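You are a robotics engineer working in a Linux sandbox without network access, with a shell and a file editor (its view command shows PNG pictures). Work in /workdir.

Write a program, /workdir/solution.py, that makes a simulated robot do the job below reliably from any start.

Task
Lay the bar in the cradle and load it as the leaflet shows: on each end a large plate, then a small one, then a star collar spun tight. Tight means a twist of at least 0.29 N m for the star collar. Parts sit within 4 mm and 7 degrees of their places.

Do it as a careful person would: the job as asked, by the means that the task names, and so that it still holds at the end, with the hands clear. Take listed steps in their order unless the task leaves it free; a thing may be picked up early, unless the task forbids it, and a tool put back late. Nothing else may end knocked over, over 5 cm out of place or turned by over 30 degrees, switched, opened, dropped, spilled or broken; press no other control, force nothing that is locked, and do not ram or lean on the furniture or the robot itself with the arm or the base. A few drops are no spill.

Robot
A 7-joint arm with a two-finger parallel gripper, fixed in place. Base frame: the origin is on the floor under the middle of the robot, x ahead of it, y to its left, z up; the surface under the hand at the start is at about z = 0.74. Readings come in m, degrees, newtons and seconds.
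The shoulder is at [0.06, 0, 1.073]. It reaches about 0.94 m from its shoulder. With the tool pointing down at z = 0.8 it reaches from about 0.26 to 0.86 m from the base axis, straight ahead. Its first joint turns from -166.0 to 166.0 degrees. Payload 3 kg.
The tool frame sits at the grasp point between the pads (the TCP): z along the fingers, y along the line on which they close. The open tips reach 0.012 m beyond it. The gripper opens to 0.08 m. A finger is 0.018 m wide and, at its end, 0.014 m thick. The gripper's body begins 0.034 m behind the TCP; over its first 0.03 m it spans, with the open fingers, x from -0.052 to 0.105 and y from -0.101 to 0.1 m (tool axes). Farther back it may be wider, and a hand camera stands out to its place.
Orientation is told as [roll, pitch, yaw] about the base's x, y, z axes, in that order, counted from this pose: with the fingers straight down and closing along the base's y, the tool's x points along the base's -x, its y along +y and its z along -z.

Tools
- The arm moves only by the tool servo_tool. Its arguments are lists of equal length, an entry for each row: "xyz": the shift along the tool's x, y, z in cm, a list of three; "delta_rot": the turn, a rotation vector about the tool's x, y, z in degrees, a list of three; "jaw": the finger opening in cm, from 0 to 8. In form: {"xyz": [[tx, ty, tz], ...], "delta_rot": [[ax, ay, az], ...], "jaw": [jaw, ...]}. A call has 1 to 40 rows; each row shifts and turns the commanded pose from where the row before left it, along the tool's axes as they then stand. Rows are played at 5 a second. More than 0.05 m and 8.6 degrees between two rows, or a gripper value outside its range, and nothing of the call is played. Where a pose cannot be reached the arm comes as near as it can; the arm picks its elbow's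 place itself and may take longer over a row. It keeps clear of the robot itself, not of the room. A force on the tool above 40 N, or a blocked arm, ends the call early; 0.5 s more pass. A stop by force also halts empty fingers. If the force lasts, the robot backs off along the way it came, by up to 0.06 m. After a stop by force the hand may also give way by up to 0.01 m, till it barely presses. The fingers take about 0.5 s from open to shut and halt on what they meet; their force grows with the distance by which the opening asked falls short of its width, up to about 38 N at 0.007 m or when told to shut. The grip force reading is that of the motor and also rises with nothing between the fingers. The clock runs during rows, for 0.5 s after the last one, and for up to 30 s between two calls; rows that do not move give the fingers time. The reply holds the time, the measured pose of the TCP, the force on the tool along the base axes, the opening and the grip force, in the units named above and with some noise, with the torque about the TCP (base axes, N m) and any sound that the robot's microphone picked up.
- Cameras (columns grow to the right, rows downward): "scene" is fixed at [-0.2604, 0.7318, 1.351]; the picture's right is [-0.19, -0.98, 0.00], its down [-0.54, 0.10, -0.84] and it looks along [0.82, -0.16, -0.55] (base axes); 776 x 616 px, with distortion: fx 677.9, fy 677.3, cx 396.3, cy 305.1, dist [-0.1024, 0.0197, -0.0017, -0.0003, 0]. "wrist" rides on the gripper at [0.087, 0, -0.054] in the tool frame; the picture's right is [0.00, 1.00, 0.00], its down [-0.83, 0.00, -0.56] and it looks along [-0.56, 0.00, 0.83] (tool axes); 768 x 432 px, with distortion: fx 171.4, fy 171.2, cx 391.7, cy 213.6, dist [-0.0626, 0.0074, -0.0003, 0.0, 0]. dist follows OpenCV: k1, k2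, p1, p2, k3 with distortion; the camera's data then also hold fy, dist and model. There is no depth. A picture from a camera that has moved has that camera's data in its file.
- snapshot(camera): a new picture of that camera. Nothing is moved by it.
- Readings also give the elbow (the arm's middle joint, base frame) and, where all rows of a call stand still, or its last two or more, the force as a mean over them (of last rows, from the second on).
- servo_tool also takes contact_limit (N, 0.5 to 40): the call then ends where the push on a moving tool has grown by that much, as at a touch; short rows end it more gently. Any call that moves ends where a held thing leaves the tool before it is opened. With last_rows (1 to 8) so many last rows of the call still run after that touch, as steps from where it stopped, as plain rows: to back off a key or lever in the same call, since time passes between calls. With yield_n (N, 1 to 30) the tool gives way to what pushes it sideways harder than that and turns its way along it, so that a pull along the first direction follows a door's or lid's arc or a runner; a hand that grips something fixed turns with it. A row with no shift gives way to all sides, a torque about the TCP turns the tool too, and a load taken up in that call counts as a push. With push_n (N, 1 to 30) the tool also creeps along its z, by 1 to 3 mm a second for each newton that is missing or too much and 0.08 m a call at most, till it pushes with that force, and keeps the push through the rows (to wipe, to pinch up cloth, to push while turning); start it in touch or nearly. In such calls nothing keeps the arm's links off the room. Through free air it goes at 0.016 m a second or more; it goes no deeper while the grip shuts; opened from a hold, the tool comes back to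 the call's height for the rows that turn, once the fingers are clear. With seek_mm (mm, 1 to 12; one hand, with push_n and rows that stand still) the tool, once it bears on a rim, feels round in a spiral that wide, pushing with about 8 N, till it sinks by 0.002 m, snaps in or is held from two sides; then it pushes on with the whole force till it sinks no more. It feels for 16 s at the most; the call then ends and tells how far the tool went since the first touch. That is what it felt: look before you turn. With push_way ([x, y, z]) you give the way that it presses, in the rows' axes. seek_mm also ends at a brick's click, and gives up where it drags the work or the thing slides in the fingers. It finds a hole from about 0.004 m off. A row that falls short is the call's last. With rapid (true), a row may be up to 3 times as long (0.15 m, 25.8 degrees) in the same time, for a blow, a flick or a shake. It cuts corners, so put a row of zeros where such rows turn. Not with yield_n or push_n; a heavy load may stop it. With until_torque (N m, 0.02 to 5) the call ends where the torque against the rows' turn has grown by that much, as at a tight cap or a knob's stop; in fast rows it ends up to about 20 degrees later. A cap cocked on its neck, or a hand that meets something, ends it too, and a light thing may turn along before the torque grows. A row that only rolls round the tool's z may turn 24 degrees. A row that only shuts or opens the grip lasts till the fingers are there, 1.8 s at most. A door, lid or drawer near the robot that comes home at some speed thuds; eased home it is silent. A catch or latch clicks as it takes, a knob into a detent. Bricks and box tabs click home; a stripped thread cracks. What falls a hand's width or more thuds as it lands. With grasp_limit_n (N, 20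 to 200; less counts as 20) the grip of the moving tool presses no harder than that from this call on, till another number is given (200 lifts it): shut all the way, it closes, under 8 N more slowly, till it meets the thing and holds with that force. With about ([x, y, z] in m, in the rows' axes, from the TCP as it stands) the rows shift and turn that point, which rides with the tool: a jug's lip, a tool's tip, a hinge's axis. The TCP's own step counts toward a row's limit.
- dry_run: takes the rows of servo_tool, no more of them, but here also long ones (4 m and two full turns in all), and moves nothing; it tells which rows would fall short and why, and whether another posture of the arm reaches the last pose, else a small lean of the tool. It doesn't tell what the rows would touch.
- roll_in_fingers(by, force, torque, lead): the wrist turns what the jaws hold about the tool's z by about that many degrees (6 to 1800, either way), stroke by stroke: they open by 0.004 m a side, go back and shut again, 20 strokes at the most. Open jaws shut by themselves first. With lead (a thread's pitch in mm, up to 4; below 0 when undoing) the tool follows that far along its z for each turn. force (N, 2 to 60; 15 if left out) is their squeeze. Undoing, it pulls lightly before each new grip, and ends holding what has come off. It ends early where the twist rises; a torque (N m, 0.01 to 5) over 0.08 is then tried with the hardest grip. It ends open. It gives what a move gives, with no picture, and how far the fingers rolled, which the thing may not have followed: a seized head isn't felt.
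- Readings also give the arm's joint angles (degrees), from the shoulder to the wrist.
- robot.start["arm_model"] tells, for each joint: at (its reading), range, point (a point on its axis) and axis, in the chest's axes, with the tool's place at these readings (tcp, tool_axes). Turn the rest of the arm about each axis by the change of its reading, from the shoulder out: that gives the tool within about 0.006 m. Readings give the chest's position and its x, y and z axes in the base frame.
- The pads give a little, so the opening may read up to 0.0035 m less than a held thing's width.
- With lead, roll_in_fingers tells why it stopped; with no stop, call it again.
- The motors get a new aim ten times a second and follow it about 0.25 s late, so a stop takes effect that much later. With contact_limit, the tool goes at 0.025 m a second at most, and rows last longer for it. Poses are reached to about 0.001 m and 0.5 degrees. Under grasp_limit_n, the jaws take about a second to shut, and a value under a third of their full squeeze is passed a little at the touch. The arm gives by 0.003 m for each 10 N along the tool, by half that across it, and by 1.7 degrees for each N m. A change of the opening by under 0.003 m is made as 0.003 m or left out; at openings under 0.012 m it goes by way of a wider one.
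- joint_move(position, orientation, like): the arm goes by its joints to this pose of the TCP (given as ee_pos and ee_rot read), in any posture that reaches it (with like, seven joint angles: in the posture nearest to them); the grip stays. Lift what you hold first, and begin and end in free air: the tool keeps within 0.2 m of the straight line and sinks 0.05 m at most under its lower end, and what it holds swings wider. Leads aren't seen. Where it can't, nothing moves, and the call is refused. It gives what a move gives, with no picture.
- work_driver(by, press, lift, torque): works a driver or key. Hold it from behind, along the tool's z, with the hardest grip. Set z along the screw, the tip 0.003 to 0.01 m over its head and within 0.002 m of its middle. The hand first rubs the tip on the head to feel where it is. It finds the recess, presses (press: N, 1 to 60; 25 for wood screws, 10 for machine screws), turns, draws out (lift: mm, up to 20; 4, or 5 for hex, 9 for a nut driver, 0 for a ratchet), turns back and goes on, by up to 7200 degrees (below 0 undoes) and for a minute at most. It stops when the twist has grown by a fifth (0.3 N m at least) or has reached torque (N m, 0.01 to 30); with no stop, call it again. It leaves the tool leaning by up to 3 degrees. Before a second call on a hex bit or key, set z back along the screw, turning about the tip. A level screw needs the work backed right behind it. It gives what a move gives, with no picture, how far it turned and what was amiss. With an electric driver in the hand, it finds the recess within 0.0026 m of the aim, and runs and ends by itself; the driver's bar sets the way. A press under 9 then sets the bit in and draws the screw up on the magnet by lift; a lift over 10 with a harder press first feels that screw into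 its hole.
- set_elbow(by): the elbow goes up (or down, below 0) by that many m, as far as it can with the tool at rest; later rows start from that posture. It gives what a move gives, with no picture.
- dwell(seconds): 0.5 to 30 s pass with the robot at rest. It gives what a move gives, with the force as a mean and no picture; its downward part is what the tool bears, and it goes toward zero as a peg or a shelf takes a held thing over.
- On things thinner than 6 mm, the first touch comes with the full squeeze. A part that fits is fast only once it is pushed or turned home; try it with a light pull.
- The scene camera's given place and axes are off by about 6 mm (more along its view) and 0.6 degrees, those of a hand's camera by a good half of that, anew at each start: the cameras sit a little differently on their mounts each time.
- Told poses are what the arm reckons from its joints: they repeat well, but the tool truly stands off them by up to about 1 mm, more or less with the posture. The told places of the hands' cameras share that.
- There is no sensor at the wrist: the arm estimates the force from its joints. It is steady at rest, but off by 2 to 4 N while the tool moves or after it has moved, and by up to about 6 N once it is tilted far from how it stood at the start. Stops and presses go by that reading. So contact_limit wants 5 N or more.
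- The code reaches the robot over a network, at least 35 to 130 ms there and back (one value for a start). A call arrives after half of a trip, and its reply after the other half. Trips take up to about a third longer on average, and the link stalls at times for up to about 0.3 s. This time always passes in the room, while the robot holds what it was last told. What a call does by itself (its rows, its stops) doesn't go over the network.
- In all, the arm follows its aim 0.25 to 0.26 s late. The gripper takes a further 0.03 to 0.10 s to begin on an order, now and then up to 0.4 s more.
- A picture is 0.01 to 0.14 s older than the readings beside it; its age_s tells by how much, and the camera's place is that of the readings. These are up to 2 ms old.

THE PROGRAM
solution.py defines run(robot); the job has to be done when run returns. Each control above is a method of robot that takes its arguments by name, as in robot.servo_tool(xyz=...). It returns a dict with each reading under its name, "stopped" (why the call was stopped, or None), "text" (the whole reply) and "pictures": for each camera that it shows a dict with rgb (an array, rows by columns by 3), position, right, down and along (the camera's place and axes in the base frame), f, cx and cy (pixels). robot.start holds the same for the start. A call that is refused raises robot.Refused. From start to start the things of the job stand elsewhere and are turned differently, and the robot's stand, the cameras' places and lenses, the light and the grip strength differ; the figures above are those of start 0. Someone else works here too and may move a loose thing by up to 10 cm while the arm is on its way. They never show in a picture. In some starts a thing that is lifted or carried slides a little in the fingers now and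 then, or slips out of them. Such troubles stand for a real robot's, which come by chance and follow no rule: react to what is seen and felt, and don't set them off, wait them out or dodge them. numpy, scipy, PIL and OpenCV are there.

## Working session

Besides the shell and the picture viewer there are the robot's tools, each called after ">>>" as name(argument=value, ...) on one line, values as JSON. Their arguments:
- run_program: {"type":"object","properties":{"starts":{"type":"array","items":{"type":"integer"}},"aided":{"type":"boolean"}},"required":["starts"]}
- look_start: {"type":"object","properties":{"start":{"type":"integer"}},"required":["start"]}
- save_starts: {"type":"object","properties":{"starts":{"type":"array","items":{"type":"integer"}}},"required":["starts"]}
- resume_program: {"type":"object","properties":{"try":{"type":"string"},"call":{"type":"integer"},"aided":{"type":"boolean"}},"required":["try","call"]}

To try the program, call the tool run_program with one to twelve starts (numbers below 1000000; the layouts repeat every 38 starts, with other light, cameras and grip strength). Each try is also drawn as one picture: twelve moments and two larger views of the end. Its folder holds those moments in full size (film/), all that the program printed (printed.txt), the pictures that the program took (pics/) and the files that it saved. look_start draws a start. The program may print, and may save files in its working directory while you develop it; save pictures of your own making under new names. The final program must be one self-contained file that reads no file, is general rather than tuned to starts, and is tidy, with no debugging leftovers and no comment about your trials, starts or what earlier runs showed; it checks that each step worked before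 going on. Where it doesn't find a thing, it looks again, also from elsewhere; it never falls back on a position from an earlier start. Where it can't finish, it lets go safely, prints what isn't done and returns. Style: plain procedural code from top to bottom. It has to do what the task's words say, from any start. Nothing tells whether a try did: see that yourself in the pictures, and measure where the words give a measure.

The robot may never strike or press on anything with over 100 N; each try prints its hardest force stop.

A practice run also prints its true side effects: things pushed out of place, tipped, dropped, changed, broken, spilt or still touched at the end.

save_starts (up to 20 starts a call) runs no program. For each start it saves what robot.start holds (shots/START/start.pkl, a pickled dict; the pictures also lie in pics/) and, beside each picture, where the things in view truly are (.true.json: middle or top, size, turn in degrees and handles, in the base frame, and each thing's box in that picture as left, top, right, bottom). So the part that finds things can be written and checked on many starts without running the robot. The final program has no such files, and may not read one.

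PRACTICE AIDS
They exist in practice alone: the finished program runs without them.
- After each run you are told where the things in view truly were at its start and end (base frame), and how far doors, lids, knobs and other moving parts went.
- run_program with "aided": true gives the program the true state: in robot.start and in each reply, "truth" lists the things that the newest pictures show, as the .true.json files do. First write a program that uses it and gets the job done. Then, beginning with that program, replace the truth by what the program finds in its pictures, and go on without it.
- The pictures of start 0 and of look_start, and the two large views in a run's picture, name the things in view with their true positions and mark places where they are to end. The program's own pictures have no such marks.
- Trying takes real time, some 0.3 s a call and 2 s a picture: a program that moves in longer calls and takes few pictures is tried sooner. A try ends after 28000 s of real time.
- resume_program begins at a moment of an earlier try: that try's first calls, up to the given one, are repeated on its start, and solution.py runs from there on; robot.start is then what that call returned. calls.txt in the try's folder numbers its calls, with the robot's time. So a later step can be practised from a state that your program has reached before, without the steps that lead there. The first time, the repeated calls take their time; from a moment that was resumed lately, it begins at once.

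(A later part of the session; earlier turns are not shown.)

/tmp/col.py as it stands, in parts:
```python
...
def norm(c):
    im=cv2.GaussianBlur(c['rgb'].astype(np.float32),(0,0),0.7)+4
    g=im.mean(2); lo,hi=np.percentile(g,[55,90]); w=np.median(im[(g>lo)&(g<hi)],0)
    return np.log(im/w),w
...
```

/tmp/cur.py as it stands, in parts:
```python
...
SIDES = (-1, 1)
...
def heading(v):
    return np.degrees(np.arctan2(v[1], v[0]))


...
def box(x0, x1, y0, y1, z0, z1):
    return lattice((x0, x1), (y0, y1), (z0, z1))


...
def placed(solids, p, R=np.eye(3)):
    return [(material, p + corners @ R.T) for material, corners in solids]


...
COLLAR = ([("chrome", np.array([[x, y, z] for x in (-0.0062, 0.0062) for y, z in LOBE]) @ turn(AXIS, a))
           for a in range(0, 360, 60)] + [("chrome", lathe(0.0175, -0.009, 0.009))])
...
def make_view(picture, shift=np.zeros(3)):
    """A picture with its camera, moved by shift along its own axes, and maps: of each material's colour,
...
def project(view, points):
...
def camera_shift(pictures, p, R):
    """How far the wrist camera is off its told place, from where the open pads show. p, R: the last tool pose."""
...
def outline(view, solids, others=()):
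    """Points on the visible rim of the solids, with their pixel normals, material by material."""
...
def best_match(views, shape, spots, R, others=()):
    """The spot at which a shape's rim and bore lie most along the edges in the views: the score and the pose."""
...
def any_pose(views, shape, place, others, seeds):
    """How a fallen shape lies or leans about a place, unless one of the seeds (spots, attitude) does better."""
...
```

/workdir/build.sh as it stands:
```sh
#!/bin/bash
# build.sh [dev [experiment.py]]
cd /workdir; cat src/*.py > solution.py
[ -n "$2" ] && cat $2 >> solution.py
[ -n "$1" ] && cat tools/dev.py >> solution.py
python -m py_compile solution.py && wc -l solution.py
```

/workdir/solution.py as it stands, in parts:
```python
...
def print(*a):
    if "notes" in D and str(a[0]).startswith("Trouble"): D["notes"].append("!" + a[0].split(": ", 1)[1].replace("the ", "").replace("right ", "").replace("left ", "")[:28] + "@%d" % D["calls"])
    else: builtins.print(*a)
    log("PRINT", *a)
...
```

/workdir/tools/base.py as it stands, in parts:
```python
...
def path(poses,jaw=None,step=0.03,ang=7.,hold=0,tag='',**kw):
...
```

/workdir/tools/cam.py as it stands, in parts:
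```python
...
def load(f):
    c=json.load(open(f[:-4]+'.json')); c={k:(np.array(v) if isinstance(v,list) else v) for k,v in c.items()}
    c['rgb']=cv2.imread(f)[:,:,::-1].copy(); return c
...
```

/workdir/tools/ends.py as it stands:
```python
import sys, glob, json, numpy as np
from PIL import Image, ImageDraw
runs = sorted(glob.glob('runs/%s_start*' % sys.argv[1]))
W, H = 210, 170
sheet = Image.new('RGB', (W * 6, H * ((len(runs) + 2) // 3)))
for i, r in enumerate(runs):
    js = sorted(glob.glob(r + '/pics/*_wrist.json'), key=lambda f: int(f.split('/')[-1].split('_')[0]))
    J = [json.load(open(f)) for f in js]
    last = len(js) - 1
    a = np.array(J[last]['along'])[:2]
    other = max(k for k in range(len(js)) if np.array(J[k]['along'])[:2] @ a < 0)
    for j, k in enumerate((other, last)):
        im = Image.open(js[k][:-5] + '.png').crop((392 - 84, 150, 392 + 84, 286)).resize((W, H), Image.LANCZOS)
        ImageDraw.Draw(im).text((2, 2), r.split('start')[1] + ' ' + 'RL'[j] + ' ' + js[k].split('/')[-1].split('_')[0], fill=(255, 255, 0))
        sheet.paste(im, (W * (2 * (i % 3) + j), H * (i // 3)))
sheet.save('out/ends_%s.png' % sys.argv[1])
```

>>> run_program(starts=[446,426,437,458,400,408,452,444], aided=true)

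```text
start 446: the program ran to its end; ended at 22 s after 9 calls; force stops 0; side effects: none; picture: runs/075_start446/film.png
truly, at the start (base frame, m): dumbbell cradle middle [0.39, 0.665, 0.788], turned -155.0 degrees; dumbbell bar middle [0.284, 0.543, 0.762], turned -131.0 degrees; large weight plate middle [0.142, 0.729, 0.794], turned 25.0 degrees; small weight plate middle [0.123, 0.778, 0.784], turned -156.0 degrees; large weight plate middle [0.514, 0.477, 0.794], turned -116.0 degrees; small weight plate middle [0.559, 0.452, 0.784], turned 63.0 degrees; star collar middle [0.101, 0.824, 0.772], turned 108.0 degrees; star collar middle [0.606, 0.429, 0.772], turned -33.0 degrees
truly, at the end (base frame, m): dumbbell cradle middle [0.39, 0.665, 0.788], turned -155.0 degrees; dumbbell bar middle [0.284, 0.543, 0.762], turned -131.0 degrees; large weight plate middle [0.142, 0.729, 0.794], turned 25.0 degrees; small weight plate middle [0.123, 0.778, 0.784], turned -156.0 degrees; large weight plate middle [0.514, 0.477, 0.794], turned -116.0 degrees; small weight plate middle [0.559, 0.452, 0.784], turned 63.0 degrees; star collar middle [0.101, 0.824, 0.772], turned 108.0 degrees; star collar middle [0.606, 0.429, 0.772], turned -33.0 degrees; plate stand middle [0.122, 0.777, 0.751], turned -65.0 degrees; leaflet middle [0.58, 0.773, 0.873], turned -47.0 degrees; plate stand middle [0.56, 0.453, 0.751], turned -26.0 degrees
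survey done [ 58.  18.  16. 105.  -6.  57. -37.] cradle err ax 4.4 lat 2.8 z 0.0 yaw -0.1 tilt 0
calls 8 real 56

start 426: the program ran to its end; ended at 12 s after 6 calls; force stops 0; side effects: none; picture: runs/075_start426/film.png
truly, at the start (base frame, m): dumbbell cradle middle [0.544, 0.548, 0.788], turned -128.0 degrees; dumbbell bar middle [0.421, 0.487, 0.762], turned -129.0 degrees; large weight plate middle [0.264, 0.735, 0.794], turned 51.0 degrees; small weight plate middle [0.225, 0.77, 0.784], turned -129.0 degrees; large weight plate middle [0.629, 0.298, 0.794], turned -111.0 degrees; small weight plate middle [0.676, 0.277, 0.784], turned 69.0 degrees; star collar middle [0.184, 0.802, 0.772], turned 135.0 degrees; star collar middle [0.725, 0.259, 0.772], turned -28.0 degrees
truly, at the end (base frame, m): dumbbell cradle middle [0.544, 0.548, 0.788], turned -128.0 degrees; dumbbell bar middle [0.421, 0.487, 0.762], turned -129.0 degrees; large weight plate middle [0.264, 0.735, 0.794], turned 51.0 degrees; small weight plate middle [0.225, 0.77, 0.784], turned -129.0 degrees; large weight plate middle [0.629, 0.298, 0.794], turned -111.0 degrees; small weight plate middle [0.676, 0.277, 0.784], turned 69.0 degrees; star collar middle [0.184, 0.802, 0.772], turned 135.0 degrees; star collar middle [0.725, 0.259, 0.772], turned -28.0 degrees; leaflet middle [0.689, 0.722, 0.873], turned -48.0 degrees; plate stand middle [0.225, 0.769, 0.751], turned -39.0 degrees
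survey done [ 40.  20.  19. 104.  -7.  58. -36.] cradle err ax -0.7 lat -1.5 z 0.0 yaw 0.7 tilt 0
calls 6 real 44

start 437: the program ran to its end; ended at 10 s after 6 calls; force stops 0; side effects: none; picture: runs/075_start437/film.png
truly, at the start (base frame, m): dumbbell cradle middle [0.388, 0.698, 0.788], turned -137.0 degrees; dumbbell bar middle [0.366, 0.538, 0.762], turned -140.0 degrees; large weight plate middle [0.225, 0.635, 0.794], turned 53.0 degrees; small weight plate middle [0.185, 0.668, 0.784], turned -127.0 degrees; large weight plate middle [0.51, 0.337, 0.794], turned -128.0 degrees; small weight plate middle [0.549, 0.302, 0.784], turned 52.0 degrees; star collar middle [0.143, 0.699, 0.772], turned 136.0 degrees; star collar middle [0.59, 0.271, 0.772], turned -45.0 degrees
truly, at the end (base frame, m): dumbbell cradle middle [0.388, 0.698, 0.788], turned -137.0 degrees; dumbbell bar middle [0.366, 0.538, 0.762], turned -140.0 degrees; large weight plate middle [0.225, 0.635, 0.794], turned 53.0 degrees; small weight plate middle [0.185, 0.668, 0.784], turned -127.0 degrees; large weight plate middle [0.51, 0.337, 0.794], turned -128.0 degrees; small weight plate middle [0.549, 0.302, 0.784], turned 52.0 degrees; star collar middle [0.143, 0.699, 0.772], turned 136.0 degrees; plate stand middle [0.185, 0.667, 0.751], turned -37.0 degrees; leaflet middle [0.638, 0.711, 0.873], turned -46.0 degrees
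survey done [ 57.  24.  20.  98.  -9.  59. -36.] cradle err ax 0.2 lat -0.9 z 0.0 yaw 0.5 tilt 0
calls 6 real 37

start 458: the program ran to its end; ended at 12 s after 6 calls; force stops 0; side effects: none; picture: runs/075_start458/film.png
truly, at the start (base frame, m): dumbbell cradle middle [0.385, 0.592, 0.788], turned -145.0 degrees; dumbbell bar middle [0.209, 0.55, 0.762], turned -132.0 degrees; large weight plate middle [0.05, 0.743, 0.794], turned 8.0 degrees; small weight plate middle [0.046, 0.795, 0.784], turned -172.0 degrees; large weight plate middle [0.56, 0.458, 0.794], turned -143.0 degrees; small weight plate middle [0.589, 0.414, 0.784], turned 36.0 degrees; star collar middle [0.037, 0.846, 0.772], turned 91.0 degrees; star collar middle [0.62, 0.373, 0.772], turned -60.0 degrees
truly, at the end (base frame, m): dumbbell cradle middle [0.385, 0.592, 0.788], turned -145.0 degrees; dumbbell bar middle [0.209, 0.55, 0.762], turned -132.0 degrees; large weight plate middle [0.05, 0.743, 0.794], turned 8.0 degrees; small weight plate middle [0.046, 0.795, 0.784], turned -172.0 degrees; large weight plate middle [0.56, 0.458, 0.794], turned -143.0 degrees; star collar middle [0.037, 0.846, 0.772], turned 91.0 degrees; leaflet middle [0.499, 0.782, 0.873], turned -47.0 degrees; plate stand middle [0.045, 0.795, 0.751], turned -82.0 degrees
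survey done [ 55.   8.  17. 120.  -4.  53. -37.] cradle err ax -0.1 lat -2.4 z 0.0 yaw -0.5 tilt 0
calls 6 real 42

start 400: the program ran to its end; ended at 10 s after 6 calls; force stops 0; side effects: none; picture: runs/075_start400/film.png
truly, at the start (base frame, m): dumbbell cradle middle [0.376, 0.644, 0.788], turned 61.0 degrees; dumbbell bar middle [0.334, 0.456, 0.762], turned -122.0 degrees; large weight plate middle [0.118, 0.754, 0.794], turned 16.0 degrees; small weight plate middle [0.107, 0.805, 0.784], turned -165.0 degrees; large weight plate middle [0.48, 0.525, 0.794], turned -150.0 degrees; small weight plate middle [0.503, 0.478, 0.784], turned 29.0 degrees; star collar middle [0.092, 0.855, 0.772], turned 99.0 degrees; star collar middle [0.53, 0.433, 0.772], turned -67.0 degrees; plate stand middle [0.106, 0.805, 0.751], turned -74.0 degrees
truly, at the end (base frame, m): dumbbell cradle middle [0.376, 0.644, 0.788], turned 61.0 degrees; dumbbell bar middle [0.334, 0.456, 0.762], turned -122.0 degrees; large weight plate middle [0.118, 0.754, 0.794], turned 16.0 degrees; small weight plate middle [0.107, 0.805, 0.784], turned -165.0 degrees; large weight plate middle [0.48, 0.525, 0.794], turned -150.0 degrees; small weight plate middle [0.503, 0.478, 0.784], turned 29.0 degrees; star collar middle [0.092, 0.855, 0.772], turned 99.0 degrees; star collar middle [0.53, 0.433, 0.772], turned -67.0 degrees; plate stand middle [0.106, 0.805, 0.751], turned -74.0 degrees; plate stand middle [0.504, 0.479, 0.751], turned -60.0 degrees; leaflet middle [0.544, 0.756, 0.873], turned -45.0 degrees
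survey done [ 56.  14.  20. 112.  -6.  55. -36.] cradle err ax 2.3 lat -2.0 z 0.0 yaw -0.0 tilt 0
calls 6 real 39

start 408: the program ran to its end; ended at 10 s after 6 calls; force stops 0; side effects: none; picture: runs/075_start408/film.png
truly, at the start (base frame, m): dumbbell cradle middle [0.39, 0.665, 0.788], turned -155.0 degrees; dumbbell bar middle [0.284, 0.543, 0.762], turned -131.0 degrees; large weight plate middle [0.142, 0.729, 0.794], turned 25.0 degrees; small weight plate middle [0.123, 0.778, 0.784], turned -155.0 degrees; large weight plate middle [0.514, 0.478, 0.794], turned -116.0 degrees; small weight plate middle [0.559, 0.452, 0.784], turned 63.0 degrees; star collar middle [0.101, 0.825, 0.772], turned 108.0 degrees; star collar middle [0.606, 0.43, 0.772], turned -33.0 degrees
truly, at the end (base frame, m): dumbbell cradle middle [0.39, 0.665, 0.788], turned -155.0 degrees; dumbbell bar middle [0.284, 0.543, 0.762], turned -131.0 degrees; large weight plate middle [0.142, 0.729, 0.794], turned 25.0 degrees; small weight plate middle [0.123, 0.778, 0.784], turned -155.0 degrees; large weight plate middle [0.514, 0.478, 0.794], turned -116.0 degrees; small weight plate middle [0.559, 0.452, 0.784], turned 63.0 degrees; star collar middle [0.101, 0.825, 0.772], turned 108.0 degrees; star collar middle [0.606, 0.43, 0.772], turned -33.0 degrees; plate stand middle [0.122, 0.777, 0.751], turned -65.0 degrees; leaflet middle [0.58, 0.773, 0.873], turned -47.0 degrees; plate stand middle [0.56, 0.453, 0.751], turned -26.0 degrees
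survey done [ 60.  21.  14. 101.  -6.  58. -37.] cradle err ax -0.2 lat -0.7 z 0.0 yaw -0.7 tilt 0
calls 6 real 41

start 452: the program ran to its end; ended at 13 s after 6 calls; force stops 0; side effects: none; picture: runs/075_start452/film.png
truly, at the start (base frame, m): dumbbell cradle middle [0.484, 0.61, 0.788], turned 44.0 degrees; dumbbell bar middle [0.4, 0.507, 0.762], turned -129.0 degrees; large weight plate middle [0.275, 0.673, 0.794], turned 51.0 degrees; small weight plate middle [0.236, 0.708, 0.784], turned -129.0 degrees; large weight plate middle [0.67, 0.469, 0.794], turned -150.0 degrees; small weight plate middle [0.693, 0.422, 0.784], turned 30.0 degrees; star collar middle [0.195, 0.74, 0.772], turned 134.0 degrees; star collar middle [0.72, 0.377, 0.772], turned -67.0 degrees
truly, at the end (base frame, m): dumbbell cradle middle [0.484, 0.61, 0.788], turned 44.0 degrees; dumbbell bar middle [0.4, 0.507, 0.762], turned -129.0 degrees; large weight plate middle [0.275, 0.673, 0.794], turned 51.0 degrees; small weight plate middle [0.236, 0.708, 0.784], turned -129.0 degrees; large weight plate middle [0.67, 0.469, 0.794], turned -150.0 degrees; small weight plate middle [0.693, 0.422, 0.784], turned 30.0 degrees; star collar middle [0.195, 0.74, 0.772], turned 134.0 degrees; star collar middle [0.72, 0.377, 0.772], turned -67.0 degrees; plate stand middle [0.236, 0.707, 0.751], turned -39.0 degrees; leaflet middle [0.653, 0.728, 0.873], turned -43.0 degrees
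survey done [ 35.  20.  33. 106. -13.  58. -32.] cradle err ax -3.1 lat -1.5 z 0.0 yaw 0.1 tilt 0
calls 6 real 46

start 444: the program ran to its end; ended at 11 s after 6 calls; force stops 0; side effects: none; picture: runs/075_start444/film.png
truly, at the start (base frame, m): dumbbell cradle middle [0.366, 0.549, 0.788], turned 11.0 degrees; dumbbell bar middle [0.247, 0.467, 0.762], turned -135.0 degrees; large weight plate middle [0.17, 0.745, 0.794], turned 60.0 degrees; small weight plate middle [0.127, 0.774, 0.784], turned -120.0 degrees; large weight plate middle [0.501, 0.376, 0.794], turned -135.0 degrees; small weight plate middle [0.536, 0.337, 0.784], turned 44.0 degrees; star collar middle [0.081, 0.799, 0.772], turned 143.0 degrees; star collar middle [0.573, 0.301, 0.772], turned -52.0 degrees
truly, at the end (base frame, m): dumbbell cradle middle [0.366, 0.549, 0.788], turned 11.0 degrees; dumbbell bar middle [0.247, 0.467, 0.762], turned -135.0 degrees; large weight plate middle [0.17, 0.745, 0.794], turned 60.0 degrees; small weight plate middle [0.127, 0.774, 0.784], turned -120.0 degrees; large weight plate middle [0.501, 0.376, 0.794], turned -135.0 degrees; star collar middle [0.081, 0.799, 0.772], turned 143.0 degrees; star collar middle [0.573, 0.301, 0.772], turned -52.0 degrees; plate stand middle [0.126, 0.773, 0.751], turned -30.0 degrees; leaflet middle [0.544, 0.685, 0.873], turned -45.0 degrees; plate stand middle [0.536, 0.338, 0.751], turned -46.0 degrees
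survey done [ 74.  -1.  -1. 131.  -0.  50. -39.] cradle err ax 1.0 lat 2.0 z 0.0 yaw 0.8 tilt 0
calls 6 real 41
```

```bash
sleep 20; cat /tmp/first.txt; cd /workdir; for n in 446 426 437; do grep "^  \[" runs/072_start$n/log.txt | cut -c1-240 | head -4; done
```

```text
[]
[0.42  0.469 0.6  ]grep: runs/072_start446/log.txt: No such file or directory
grep: runs/072_start426/log.txt: No such file or directory
grep: runs/072_start437/log.txt: No such file or directory
```

```bash
cd /workdir && ./build.sh && awk 'length>120{print FILENAME": "FNR": "length}' solution.py; python - <<'E'
import ast,re
src=open('/workdir/solution.py').read(); t=ast.parse(src)
names=[n.name for n in t.body if isinstance(n,(ast.FunctionDef,ast.ClassDef))]+[x.id for n in t.body if isinstance(n,ast.Assign) for y in n.targets for x in ast.walk(y) if isinstance(x,ast.Name)]+[a.asname or a.name for n in t.body if isinstance(n,(ast.Import,ast.ImportFrom)) for a in n.names]
print([n for n in names if len(re.findall(r'\b'+n+r'\b',src))<2])
print(re.findall(r'open\(|pickle|truth|print\(.*',src))
E
cp solution.py /tmp/solution_076.py; rm -rf /tmp/src_076; cp -r src /tmp/src_076
```

```text
1333 solution.py
[]
['print(f"Trouble with the {name}: {trouble}.")', 'print("The dumbbell is loaded and both collars are tight.")', 'print(f"Stopped: {trouble}. Not done:", ", ".join(f"{verb} the {name}" for verb, _, name in steps))']
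```

>>> run_program(starts=[300,301,302,303,304,305,306,307,308,309,310,311])

```text
start 300: the program ran to its end; ended at 1444 s after 849 calls; force stops 0; side effects: none; picture: runs/076_start300/film.png
truly, at the start (base frame, m): dumbbell cradle middle [0.484, 0.61, 0.788], turned 44.0 degrees; dumbbell bar middle [0.4, 0.507, 0.762], turned -129.0 degrees; large weight plate middle [0.275, 0.673, 0.794], turned 51.0 degrees; small weight plate middle [0.236, 0.708, 0.784], turned -129.0 degrees; large weight plate middle [0.67, 0.469, 0.794], turned -150.0 degrees; small weight plate middle [0.693, 0.422, 0.784], turned 30.0 degrees; star collar middle [0.195, 0.74, 0.772], turned 134.0 degrees; star collar middle [0.72, 0.377, 0.772], turned -67.0 degrees
truly, at the end (base frame, m): dumbbell cradle middle [0.461, 0.551, 0.788], turned -18.0 degrees; dumbbell bar middle [0.461, 0.55, 0.825], turned 72.0 degrees; large weight plate middle [0.397, 0.571, 0.824], turned 72.0 degrees; small weight plate middle [0.386, 0.575, 0.824], turned 72.0 degrees; large weight plate middle [0.526, 0.529, 0.824], turned 72.0 degrees; star collar middle [0.372, 0.58, 0.825], turned 72.0 degrees; plate stand middle [0.236, 0.707, 0.751], turned -39.0 degrees; leaflet middle [0.654, 0.729, 0.873], turned -43.0 degrees
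The dumbbell is loaded and both collars are tight.

start 301: the program ran to its end; ended at 1430 s after 809 calls; force stops 0; side effects: none; picture: runs/076_start301/film.png
truly, at the start (base frame, m): dumbbell cradle middle [0.604, 0.448, 0.788], turned -47.0 degrees; dumbbell bar middle [0.412, 0.566, 0.762], turned -102.0 degrees; large weight plate middle [0.335, 0.715, 0.794], turned 52.0 degrees; small weight plate middle [0.296, 0.749, 0.784], turned -129.0 degrees; large weight plate middle [0.734, 0.323, 0.794], turned -124.0 degrees; small weight plate middle [0.775, 0.292, 0.784], turned 56.0 degrees; star collar middle [0.254, 0.781, 0.772], turned 135.0 degrees; star collar middle [0.819, 0.263, 0.772], turned -41.0 degrees
truly, at the end (base frame, m): dumbbell cradle middle [0.604, 0.448, 0.788], turned -47.0 degrees; dumbbell bar middle [0.604, 0.449, 0.825], turned 42.0 degrees; large weight plate middle [0.559, 0.499, 0.826], turned 42.0 degrees; small weight plate middle [0.551, 0.508, 0.826], turned 42.0 degrees; large weight plate middle [0.649, 0.399, 0.826], turned 42.0 degrees; small weight plate middle [0.658, 0.39, 0.826], turned 42.0 degrees; star collar middle [0.541, 0.519, 0.825], turned 42.0 degrees; star collar middle [0.667, 0.378, 0.825], turned 42.0 degrees; leaflet middle [0.677, 0.664, 0.873], turned -47.0 degrees; plate stand middle [0.295, 0.748, 0.751], turned -38.0 degrees; plate stand middle [0.776, 0.292, 0.751], turned -34.0 degrees
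The dumbbell is loaded and both collars are tight.

start 302: the program ran to its end; ended at 1591 s after 927 calls; force stops 1, the hardest at 40 N; side effects: none; picture: runs/076_start302/film.png
truly, at the start (base frame, m): dumbbell cradle middle [0.362, 0.622, 0.788], turned -158.0 degrees; dumbbell bar middle [0.326, 0.435, 0.762], turned -132.0 degrees; large weight plate middle [0.197, 0.711, 0.794], turned 38.0 degrees; small weight plate middle [0.167, 0.754, 0.784], turned -142.0 degrees; large weight plate middle [0.539, 0.313, 0.794], turned -108.0 degrees; small weight plate middle [0.587, 0.294, 0.784], turned 72.0 degrees; star collar middle [0.135, 0.794, 0.772], turned 121.0 degrees; star collar middle [0.637, 0.279, 0.772], turned -24.0 degrees; plate stand middle [0.166, 0.753, 0.751], turned -52.0 degrees
truly, at the end (base frame, m): dumbbell cradle middle [0.357, 0.6, 0.788], turned 171.0 degrees; dumbbell bar middle [0.358, 0.6, 0.825], turned 81.0 degrees; large weight plate middle [0.292, 0.611, 0.825], turned -99.0 degrees; small weight plate middle [0.28, 0.613, 0.825], turned 81.0 degrees; large weight plate middle [0.425, 0.59, 0.826], turned 81.0 degrees; star collar middle [0.265, 0.615, 0.825], turned 81.0 degrees; plate stand middle [0.167, 0.753, 0.751], turned -52.0 degrees; leaflet middle [0.573, 0.71, 0.873], turned -44.0 degrees
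Trouble with the left large plate: the left large plate slipped out of the fingers.
Trouble with the left large plate: stopped in row 7: the held thing left the tool; the commanded pose is now the measured one.
The dumbbell is loaded and both collars are tight.

start 303: the program ran to its end; ended at 1651 s after 999 calls; force stops 1, the hardest at 40 N; side effects: none; picture: runs/076_start303/film.png
truly, at the start (base frame, m): dumbbell cradle middle [0.417, 0.559, 0.788], turned -45.0 degrees; dumbbell bar middle [0.347, 0.44, 0.762], turned -129.0 degrees; large weight plate middle [0.205, 0.625, 0.794], turned 53.0 degrees; small weight plate middle [0.166, 0.659, 0.784], turned -127.0 degrees; large weight plate middle [0.557, 0.458, 0.794], turned -147.0 degrees; small weight plate middle [0.582, 0.412, 0.784], turned 33.0 degrees; star collar middle [0.123, 0.689, 0.772], turned 136.0 degrees; star collar middle [0.611, 0.369, 0.772], turned -64.0 degrees; plate stand middle [0.165, 0.658, 0.751], turned -37.0 degrees
truly, at the end (base frame, m): dumbbell cradle middle [0.391, 0.544, 0.788], turned -30.0 degrees; dumbbell bar middle [0.391, 0.544, 0.825], turned -121.0 degrees; large weight plate middle [0.333, 0.579, 0.826], turned -121.0 degrees; small weight plate middle [0.323, 0.585, 0.826], turned -121.0 degrees; large weight plate middle [0.449, 0.509, 0.825], turned -121.0 degrees; small weight plate middle [0.459, 0.502, 0.825], turned -121.0 degrees; star collar middle [0.31, 0.593, 0.825], turned -121.0 degrees; star collar middle [0.472, 0.495, 0.825], turned -121.0 degrees; plate stand middle [0.166, 0.657, 0.751], turned -37.0 degrees; leaflet middle [0.575, 0.697, 0.873], turned -43.0 degrees; plate stand middle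 [0.583, 0.413, 0.751], turned -57.0 degrees
The dumbbell is loaded and both collars are tight.

start 304: the program ran to its end; ended at 1773 s after 1007 calls; force stops 0; side effects: none; picture: runs/076_start304/film.png
truly, at the start (base frame, m): dumbbell cradle middle [0.512, 0.631, 0.788], turned 24.0 degrees; dumbbell bar middle [0.412, 0.535, 0.762], turned -137.0 degrees; large weight plate middle [0.33, 0.722, 0.794], turned 80.0 degrees; small weight plate middle [0.279, 0.734, 0.784], turned -100.0 degrees; large weight plate middle [0.734, 0.413, 0.794], turned -151.0 degrees; small weight plate middle [0.757, 0.366, 0.784], turned 29.0 degrees; star collar middle [0.228, 0.742, 0.772], turned 163.0 degrees; star collar middle [0.784, 0.321, 0.772], turned -67.0 degrees; plate stand middle [0.279, 0.733, 0.751], turned -10.0 degrees
truly, at the end (base frame, m): dumbbell cradle middle [0.479, 0.577, 0.788], turned -33.0 degrees; dumbbell bar middle [0.479, 0.578, 0.825], turned -123.0 degrees; large weight plate middle [0.422, 0.615, 0.824], turned 57.0 degrees; small weight plate middle [0.412, 0.621, 0.824], turned 57.0 degrees; large weight plate middle [0.535, 0.541, 0.824], turned -123.0 degrees; star collar middle [0.4, 0.629, 0.825], turned 57.0 degrees; plate stand middle [0.279, 0.733, 0.751], turned -10.0 degrees; leaflet middle [0.685, 0.756, 0.873], turned -45.0 degrees
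The dumbbell is loaded and both collars are tight.

start 305: the program ran to its end; ended at 1515 s after 870 calls; force stops 0; side effects: none; picture: runs/076_start305/film.png
truly, at the start (base frame, m): dumbbell cradle middle [0.487, 0.545, 0.788], turned 132.0 degrees; dumbbell bar middle [0.38, 0.43, 0.762], turned -134.0 degrees; large weight plate middle [0.234, 0.628, 0.794], turned 57.0 degrees; small weight plate middle [0.192, 0.659, 0.784], turned -123.0 degrees; large weight plate middle [0.632, 0.293, 0.794], turned -146.0 degrees; small weight plate middle [0.659, 0.249, 0.784], turned 34.0 degrees; star collar middle [0.148, 0.687, 0.772], turned 140.0 degrees; star collar middle [0.689, 0.206, 0.772], turned -63.0 degrees
truly, at the end (base frame, m): dumbbell cradle middle [0.477, 0.528, 0.788], turned 148.0 degrees; dumbbell bar middle [0.478, 0.528, 0.825], turned 57.0 degrees; large weight plate middle [0.422, 0.565, 0.825], turned 57.0 degrees; small weight plate middle [0.411, 0.571, 0.825], turned 57.0 degrees; large weight plate middle [0.535, 0.491, 0.826], turned 57.0 degrees; star collar middle [0.399, 0.578, 0.825], turned 57.0 degrees; leaflet middle [0.581, 0.75, 0.873], turned -42.0 degrees; plate stand middle [0.191, 0.659, 0.751], turned -33.0 degrees
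The dumbbell is loaded and both collars are tight.

start 306: the program ran to its end; ended at 1580 s after 942 calls; force stops 0; side effects: none; picture: runs/076_start306/film.png
truly, at the start (base frame, m): dumbbell cradle middle [0.385, 0.592, 0.788], turned -145.0 degrees; dumbbell bar middle [0.209, 0.55, 0.762], turned -132.0 degrees; large weight plate middle [0.05, 0.743, 0.794], turned 8.0 degrees; small weight plate middle [0.046, 0.795, 0.784], turned -172.0 degrees; large weight plate middle [0.56, 0.458, 0.794], turned -143.0 degrees; small weight plate middle [0.589, 0.414, 0.784], turned 36.0 degrees; star collar middle [0.037, 0.846, 0.772], turned 91.0 degrees; star collar middle [0.62, 0.373, 0.772], turned -60.0 degrees; plate stand middle [0.59, 0.415, 0.751], turned -54.0 degrees; leaflet middle [0.499, 0.782, 0.873], turned -47.0 degrees
truly, at the end (base frame, m): dumbbell cradle middle [0.372, 0.573, 0.788], turned 160.0 degrees; dumbbell bar middle [0.373, 0.572, 0.825], turned 69.0 degrees; large weight plate middle [0.31, 0.596, 0.824], turned 69.0 degrees; small weight plate middle [0.298, 0.6, 0.824], turned 69.0 degrees; large weight plate middle [0.436, 0.549, 0.825], turned 69.0 degrees; small weight plate middle [0.448, 0.545, 0.825], turned 69.0 degrees; star collar middle [0.285, 0.606, 0.825], turned 69.0 degrees; star collar middle [0.461, 0.539, 0.825], turned 69.0 degrees; leaflet middle [0.499, 0.782, 0.873], turned -47.0 degrees; plate stand middle [0.047, 0.771, 0.751], turned -82.0 degrees
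The dumbbell is loaded and both collars are tight.

start 307: the program ran to its end; ended at 1687 s after 1009 calls; force stops 1, the hardest at 40 N; side effects: none; picture: runs/076_start307/film.png
truly, at the start (base frame, m): dumbbell cradle middle [0.549, 0.44, 0.788], turned 26.0 degrees; dumbbell bar middle [0.5, 0.244, 0.762], turned -133.0 degrees; large weight plate middle [0.426, 0.607, 0.794], turned 74.0 degrees; small weight plate middle [0.377, 0.625, 0.784], turned -106.0 degrees; large weight plate middle [0.78, 0.154, 0.794], turned -173.0 degrees; small weight plate middle [0.784, 0.102, 0.784], turned 7.0 degrees; star collar middle [0.326, 0.638, 0.772], turned 157.0 degrees; star collar middle [0.791, 0.05, 0.772], turned -90.0 degrees; plate stand middle [0.376, 0.624, 0.751], turned -16.0 degrees
truly, at the end (base frame, m): dumbbell cradle middle [0.53, 0.427, 0.788], turned -32.0 degrees; dumbbell bar middle [0.529, 0.428, 0.825], turned -123.0 degrees; large weight plate middle [0.472, 0.465, 0.825], turned -123.0 degrees; small weight plate middle [0.462, 0.471, 0.825], turned -123.0 degrees; large weight plate middle [0.585, 0.391, 0.825], turned -123.0 degrees; star collar middle [0.449, 0.479, 0.825], turned 57.0 degrees; plate stand middle [0.376, 0.624, 0.751], turned -16.0 degrees; leaflet middle [0.756, 0.544, 0.873], turned -45.0 degrees
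The dumbbell is loaded and both collars are tight.

start 308: the program ran to its end; ended at 1712 s after 966 calls; force stops 0; side effects: none; picture: runs/076_start308/film.png
truly, at the start (base frame, m): dumbbell cradle middle [0.795, 0.079, 0.788], turned 108.0 degrees; dumbbell bar middle [0.629, 0.165, 0.762], turned -178.0 degrees; large weight plate middle [0.782, 0.323, 0.794], turned -14.0 degrees; small weight plate middle [0.797, 0.373, 0.784], turned 165.0 degrees; large weight plate middle [0.822, -0.127, 0.794], turned -176.0 degrees; small weight plate middle [0.822, -0.179, 0.784], turned 3.0 degrees; star collar middle [0.81, 0.423, 0.772], turned 69.0 degrees; star collar middle [0.826, -0.231, 0.772], turned -93.0 degrees
truly, at the end (base frame, m): dumbbell cradle middle [0.74, 0.074, 0.788], turned 110.0 degrees; dumbbell bar middle [0.74, 0.073, 0.825], turned -161.0 degrees; large weight plate middle [0.718, 0.137, 0.826], turned -161.0 degrees; small weight plate middle [0.714, 0.149, 0.825], turned -161.0 degrees; large weight plate middle [0.762, 0.009, 0.825], turned -161.0 degrees; star collar middle [0.709, 0.162, 0.825], turned 19.0 degrees; plate stand middle [0.789, 0.342, 0.751], turned -104.0 degrees; leaflet middle [1.005, 0.152, 0.873], turned -89.0 degrees
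The dumbbell is loaded and both collars are tight.

start 309: the program ran to its end; ended at 1832 s after 1052 calls; force stops 1, the hardest at 40 N; side effects: none; picture: runs/076_start309/film.png
truly, at the start (base frame, m): dumbbell cradle middle [0.572, 0.568, 0.788], turned 169.0 degrees; dumbbell bar middle [0.402, 0.504, 0.762], turned -135.0 degrees; large weight plate middle [0.327, 0.751, 0.794], turned 26.0 degrees; small weight plate middle [0.306, 0.799, 0.784], turned -154.0 degrees; large weight plate middle [0.582, 0.32, 0.794], turned -132.0 degrees; small weight plate middle [0.618, 0.283, 0.784], turned 48.0 degrees; star collar middle [0.283, 0.846, 0.772], turned 109.0 degrees; star collar middle [0.658, 0.248, 0.772], turned -49.0 degrees
truly, at the end (base frame, m): dumbbell cradle middle [0.515, 0.507, 0.788], turned 155.0 degrees; dumbbell bar middle [0.516, 0.506, 0.825], turned -116.0 degrees; large weight plate middle [0.455, 0.536, 0.826], turned -115.0 degrees; small weight plate middle [0.444, 0.541, 0.826], turned -115.0 degrees; large weight plate middle [0.576, 0.476, 0.825], turned -116.0 degrees; small weight plate middle [0.587, 0.471, 0.825], turned -116.0 degrees; star collar middle [0.431, 0.547, 0.825], turned -116.0 degrees; star collar middle [0.601, 0.466, 0.825], turned -116.0 degrees; plate stand middle [0.32, 0.772, 0.751], turned -64.0 degrees; leaflet middle [0.685, 0.756, 0.873], turned -45.0 degrees; plate stand middle [0.619, 0.283, 0.751], turned -42.0 degrees
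The dumbbell is loaded and both collars are tight.

start 310: the program ran to its end; ended at 2738 s after 964 calls; force stops 0; side effects: none; picture: runs/076_start310/film.png
truly, at the start (base frame, m): dumbbell cradle middle [0.463, 0.545, 0.788], turned -113.0 degrees; dumbbell bar middle [0.351, 0.419, 0.762], turned -136.0 degrees; large weight plate middle [0.219, 0.645, 0.794], turned 33.0 degrees; small weight plate middle [0.193, 0.691, 0.784], turned -148.0 degrees; large weight plate middle [0.541, 0.366, 0.794], turned -155.0 degrees; small weight plate middle [0.561, 0.318, 0.784], turned 25.0 degrees; star collar middle [0.164, 0.734, 0.772], turned 116.0 degrees; star collar middle [0.584, 0.271, 0.772], turned -72.0 degrees; plate stand middle [0.561, 0.318, 0.751], turned -65.0 degrees; leaflet middle [0.579, 0.72, 0.873], turned -45.0 degrees
truly, at the end (base frame, m): dumbbell cradle middle [0.452, 0.531, 0.788], turned -35.0 degrees; dumbbell bar middle [0.453, 0.53, 0.825], turned 55.0 degrees; large weight plate middle [0.397, 0.569, 0.824], turned 55.0 degrees; small weight plate middle [0.387, 0.576, 0.824], turned 55.0 degrees; large weight plate middle [0.509, 0.492, 0.825], turned 55.0 degrees; small weight plate middle [0.519, 0.485, 0.825], turned 55.0 degrees; star collar middle [0.305, 0.445, 0.764], turned 84.0 degrees; star collar middle [0.53, 0.476, 0.825], turned 55.0 degrees; leaflet middle [0.579, 0.72, 0.873], turned -45.0 degrees; plate stand middle [0.561, 0.319, 0.751], turned -65.0 degrees
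Trouble with the right large plate: the right large plate slipped out of the fingers.
Trouble with the left collar: stopped in row 23: the held thing left the tool; the commanded pose is now the measured one.
Trouble with the left collar: the left collar was not found.
Trouble with the left collar: the left collar was not found.
Trouble with the left collar: the left collar was not found.
Trouble with the left collar: the left collar was not found.
Trouble with the left collar: the left collar was not found.
Trouble with the left collar: the left collar was not found.
Trouble with the left collar: the left collar was not found.
Trouble with the left collar: the left collar was not found.
Stopped: the left collar could not be put in its place. Not done: load the left collar, tighten the right collar, tighten the left collar

start 311: the program ran to its end; ended at 1580 s after 882 calls; force stops 0; side effects: none; picture: runs/076_start311/film.png
truly, at the start (base frame, m): dumbbell cradle middle [0.349, 0.727, 0.788], turned -147.0 degrees; dumbbell bar middle [0.286, 0.545, 0.762], turned -132.0 degrees; large weight plate middle [0.141, 0.751, 0.794], turned 39.0 degrees; small weight plate middle [0.11, 0.793, 0.784], turned -141.0 degrees; large weight plate middle [0.511, 0.516, 0.794], turned -124.0 degrees; small weight plate middle [0.553, 0.484, 0.784], turned 56.0 degrees; star collar middle [0.077, 0.833, 0.772], turned 122.0 degrees; star collar middle [0.596, 0.456, 0.772], turned -41.0 degrees; plate stand middle [0.553, 0.485, 0.751], turned -34.0 degrees
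truly, at the end (base frame, m): dumbbell cradle middle [0.327, 0.632, 0.788], turned 171.0 degrees; dumbbell bar middle [0.327, 0.632, 0.825], turned 81.0 degrees; large weight plate middle [0.261, 0.644, 0.824], turned 81.0 degrees; small weight plate middle [0.248, 0.645, 0.824], turned 81.0 degrees; large weight plate middle [0.394, 0.622, 0.826], turned 81.0 degrees; small weight plate middle [0.406, 0.62, 0.826], turned 81.0 degrees; star collar middle [0.234, 0.648, 0.825], turned 81.0 degrees; star collar middle [0.42, 0.617, 0.825], turned 81.0 degrees; plate stand middle [0.109, 0.793, 0.751], turned -51.0 degrees; leaflet middle [0.552, 0.808, 0.873], turned -45.0 degrees
The dumbbell is loaded and both collars are tight.
```

```bash
cd /workdir && python tools/ends.py 076; ls runs/076_start310; ls runs/076_start310/pics | wc -l; grep -n "held thing left" runs/076_start310/calls.txt | cut -c1-200; sed -n 1,3p runs/076_start310/calls.txt | cut -c1-200
```

```text
calls.txt
film
film.png
pics
printed.txt
solution.py
664
1 4.7 s servo_tool
2 4.8 s snapshot
3 7.8 s servo_tool
```

View /workdir/out/ends_076.png

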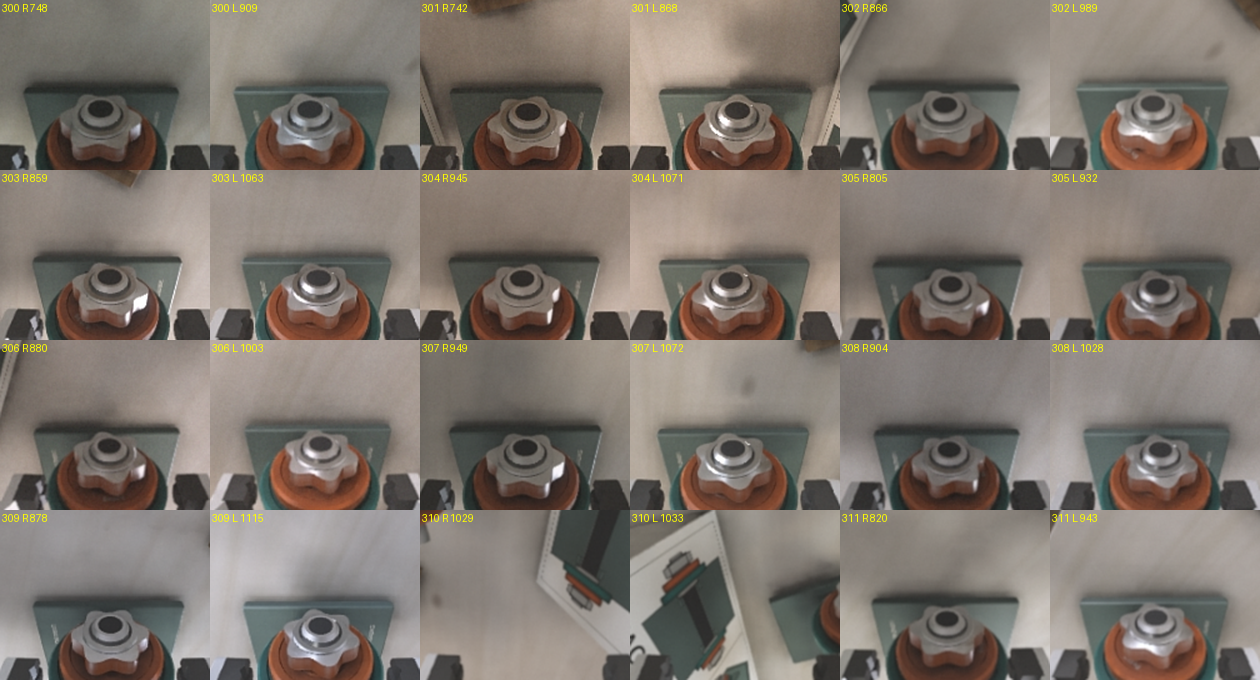

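View /workdir/runs/076_start310/film.png

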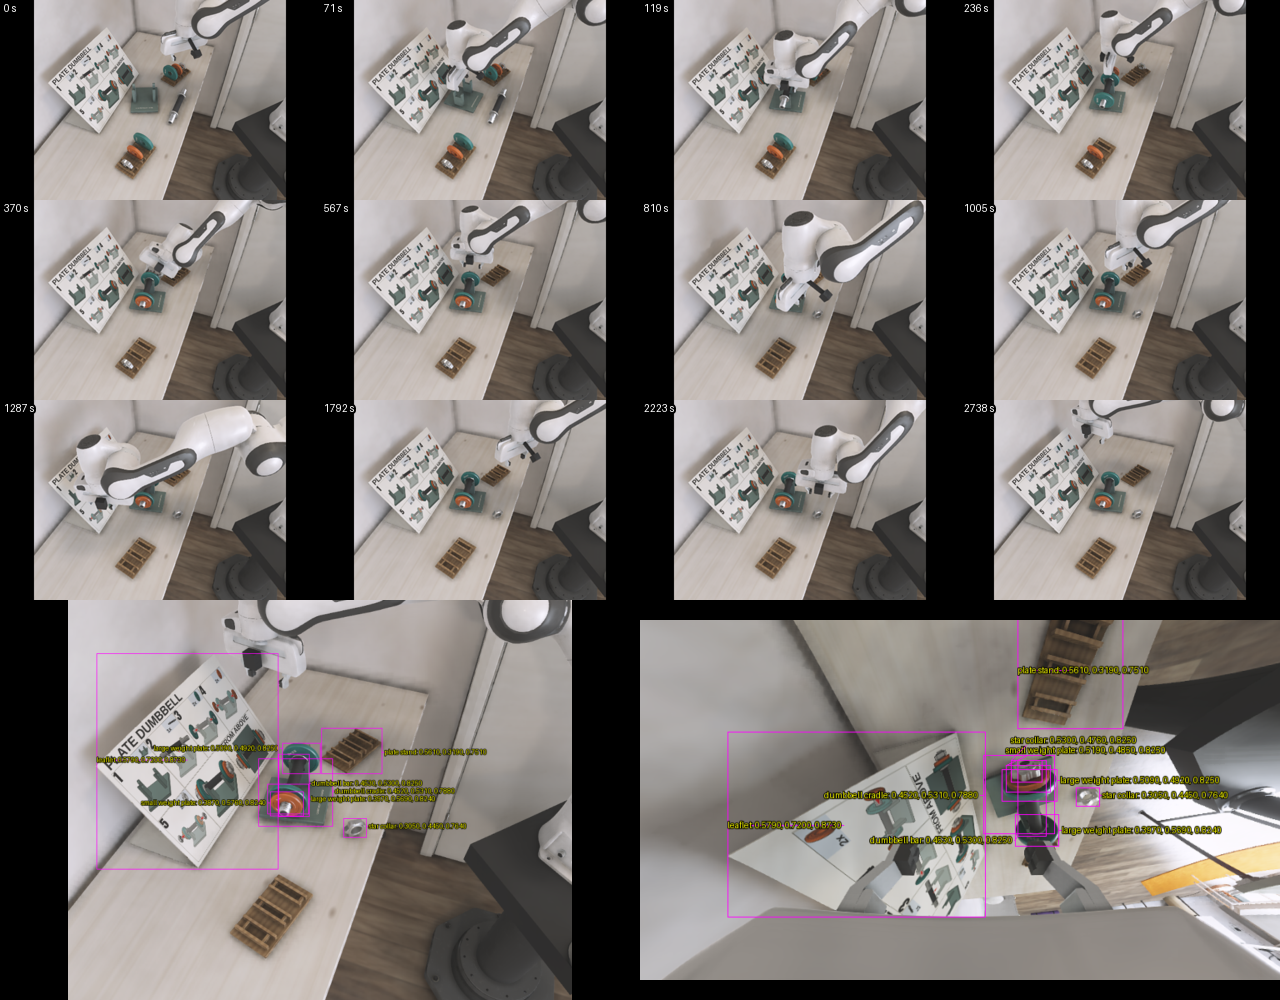

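```bash
cd /workdir && python - <<'E'
import glob,json,numpy as np
fs=sorted(glob.glob('runs/076_start310/pics/*_wrist.json'),key=lambda f:int(f.split('/')[-1].split('_')[0]))
out=[]
for f in fs:
    j=json.load(open(f)); n=int(f.split('/')[-1].split('_')[0]); out.append((n,j))
i0=[i for i,(n,j) in enumerate(out) if n>380][0]
for n,j in out[i0:i0+52]:
    a=np.array(j['along']); e=np.array(j['position']); h=a[:2]/np.linalg.norm(a[:2]); print(n,np.round(e[:2]+0.087*h,3),round(e[2],3),end=' | ')
E
sed -n '380,440p' runs/076_start310/calls.txt | tr '\n' ';'
```

```text
423 [0.482 0.509] 0.963 | 425 [0.548 0.464] 0.928 | 427 [0.171 0.722] 0.924 | 438 [0.377 0.465] 1.053 | 440 [0.286 0.505] 1.054 | 442 [0.194 0.546] 1.052 | 444 [0.304 0.445] 0.954 | 446 [0.304 0.445] 0.954 | 448 [0.304 0.445] 0.953 | 451 [0.359 0.72 ] 0.953 | 453 [0.36  0.721] 0.953 | 455 [0.359 0.72 ] 0.953 | 457 [0.496 0.616] 0.953 | 459 [0.496 0.618] 0.953 | 461 [0.496 0.617] 0.954 | 464 [0.235 0.564] 1.054 | 466 [0.137 0.577] 1.053 | 468 [0.035 0.59 ] 1.053 | 470 [0.305 0.444] 0.954 | 472 [0.305 0.446] 0.953 | 474 [0.304 0.445] 0.953 | 476 [0.56  0.584] 0.953 | 479 [0.56  0.585] 0.953 | 481 [0.56  0.586] 0.953 | 483 [0.338 0.73 ] 0.954 | 485 [0.336 0.729] 0.954 | 487 [0.337 0.729] 0.953 | 490 [0.515 0.378] 1.053 | 492 [0.44  0.443] 1.053 | 494 [0.362 0.508] 1.054 | 496 [0.308 0.445] 0.953 | 498 [0.309 0.445] 0.954 | 500 [0.308 0.445] 0.953 | 502 [0.444 0.64 ] 0.954 | 504 [0.445 0.641] 0.954 | 507 [0.443 0.641] 0.953 | 509 [0.343 0.726] 0.954 | 511 [0.342 0.727] 0.953 | 513 [0.343 0.727] 0.954 | 517 [0.377 0.465] 1.053 | 519 [0.285 0.505] 1.053 | 521 [0.193 0.546] 1.054 | 523 [0.305 0.441] 0.954 | 525 [0.305 0.441] 0.954 | 527 [0.303 0.441] 0.954 | 529 [0.359 0.72 ] 0.953 | 531 [0.36 0.72] 0.953 | 533 [0.359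 0.72 ] 0.953 | 536 [0.373 0.281] 0.955 | 538 [0.372 0.28 ] 0.953 | 540 [0.372 0.281] 0.954 | 542 [0.236 0.565] 1.053 | 380 692.7 s snapshot;381 697.4 s servo_tool;382 698.4 s servo_tool;383 700.9 s servo_tool;384 702.1 s servo_tool;385 703.7 s servo_tool;386 708.9 s servo_tool;387 710.1 s servo_tool;388 711.5 s servo_tool;389 714.2 s servo_tool;390 714.4 s snapshot;391 716.7 s joint_move;392 716.8 s snapshot;393 719.9 s servo_tool;394 720.0 s snapshot;395 725.6 s servo_tool;396 725.7 s snapshot;397 729.6 s servo_tool;398 729.7 s snapshot;399 733.6 s servo_tool;400 733.9 s snapshot;401 753.7 s servo_tool;402 753.8 s snapshot;403 757.6 s servo_tool;404 757.8 s snapshot;405 761.7 s servo_tool;406 761.8 s snapshot;407 783.4 s servo_tool;408 783.5 s snapshot;409 787.4 s servo_tool;410 787.5 s snapshot;411 791.4 s servo_tool;412 791.5 s snapshot;413 810.4 s servo_tool;414 810.5 s snapshot;415 813.6 s servo_tool;416 813.8 s snapshot;417 816.8 s servo_tool;418 816.9 s snapshot;419 822.9 s servo_tool;420 823.0 s snapshot;421 826.9 s servo_tool;422 827.0 s snapshot;423 831.0 s servo_tool;424 831.1 s snapshot;425 849.6 s servo_tool;426 849.7 s snapshot;427 853.6 s servo_tool;428 853.7 s snapshot;429 857.5 s servo_tool;430 857.7 s snapshot;431 877.9 s servo_tool;432 878.0 s snapshot;433 881.9 s servo_tool;434 882.0 s snapshot;435 885.8 s servo_tool;436 885.9 s snapshot;437 906.6 s servo_tool;438 906.7 s snapshot;439 909.8 s servo_tool;440 909.9 s snapshot;
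```

```bash
cd /workdir && cat > /tmp/r310.py <<'E'
import sys,json,glob; sys.path.insert(0,'/tmp'); from cur import *
np.set_printoptions(precision=4,suppress=True)
D='/workdir/runs/076_start310/pics/'
def pic(n):
    j=json.load(open(D+'%03d_wrist.json'%n)); j['rgb']=cv2.imread(D+'%03d_wrist.png'%n)[...,::-1]; return j
def tool(j):
    A=np.array([j['right'],j['down'],j['along']]).T; C=np.array([[0,1,0],[-0.829,0,-0.559],[-0.559,0,0.829]]).T
    R=A@np.linalg.inv(C); return np.array(j['position'])-R@[0.087,0,-0.054],R
ns=sorted(int(f.split('/')[-1].split('_')[0]) for f in glob.glob(D+'*_wrist.json'))
first=[pic(n) for n in ns[:4]]; shift=camera_shift(first,*tool(first[-1]))
def view(n):
    j=pic(n); v=make_view(j,shift); v['fingers']=placed([("finger", box(-0.01, 0.01, s * 0.04, s * 0.058, -0.034, 0.012)) for s in SIDES],*tool(j)); return v
if __name__=='__main__':
    print(shift); rows=[]
    for tri in ((444,446,448),(470,472,474),(523,525,527)):
        views=[view(n) for n in tri]
        s,p,R=any_pose(views,COLLAR,np.array([0.304,0.445,0.762]),[],[]); print(s,p,R[:,0],heading(R[:,0]),best_match(views,COLLAR,p[None],R)[0])
        ims=[]
        for v in views:
            c=project(v,np.array([0.305,0.445,0.764])).astype(int); k=4
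            im=np.ascontiguousarray(cv2.resize(v['picture']['rgb'][c[1]-45:c[1]+45,c[0]-45:c[0]+45,::-1],None,fx=k,fy=k,interpolation=cv2.INTER_CUBIC))
            for _,pts,_ in outline(v,placed(COLLAR,p,R)):
                for px in project(v,pts): cv2.circle(im,tuple(((px-c+45.5)*k).astype(int).tolist()),1,(0,0,255),-1)
            ims.append(im)
        rows.append(np.hstack(ims))
    cv2.imwrite('/workdir/out/c310.png',np.vstack(rows[:2]))
E
python /tmp/r310.py
```

```text
[-0.0041 -0.0004 -0.0013]
0.4108211441879763 [0.3076 0.4436 0.7637] [-0.9625  0.2024 -0.1804] 168.12536619641423 0.34291888412063337
0.36808307933190826 [0.3071 0.4441 0.764 ] [-0.971   0.1851 -0.1511] 169.21023661047573 0.34980252230018016
0.39820146966116005 [0.3063 0.4439 0.7653] [-0.9546  0.1901 -0.2295] 168.73647941547634 0.32701518422027925
```

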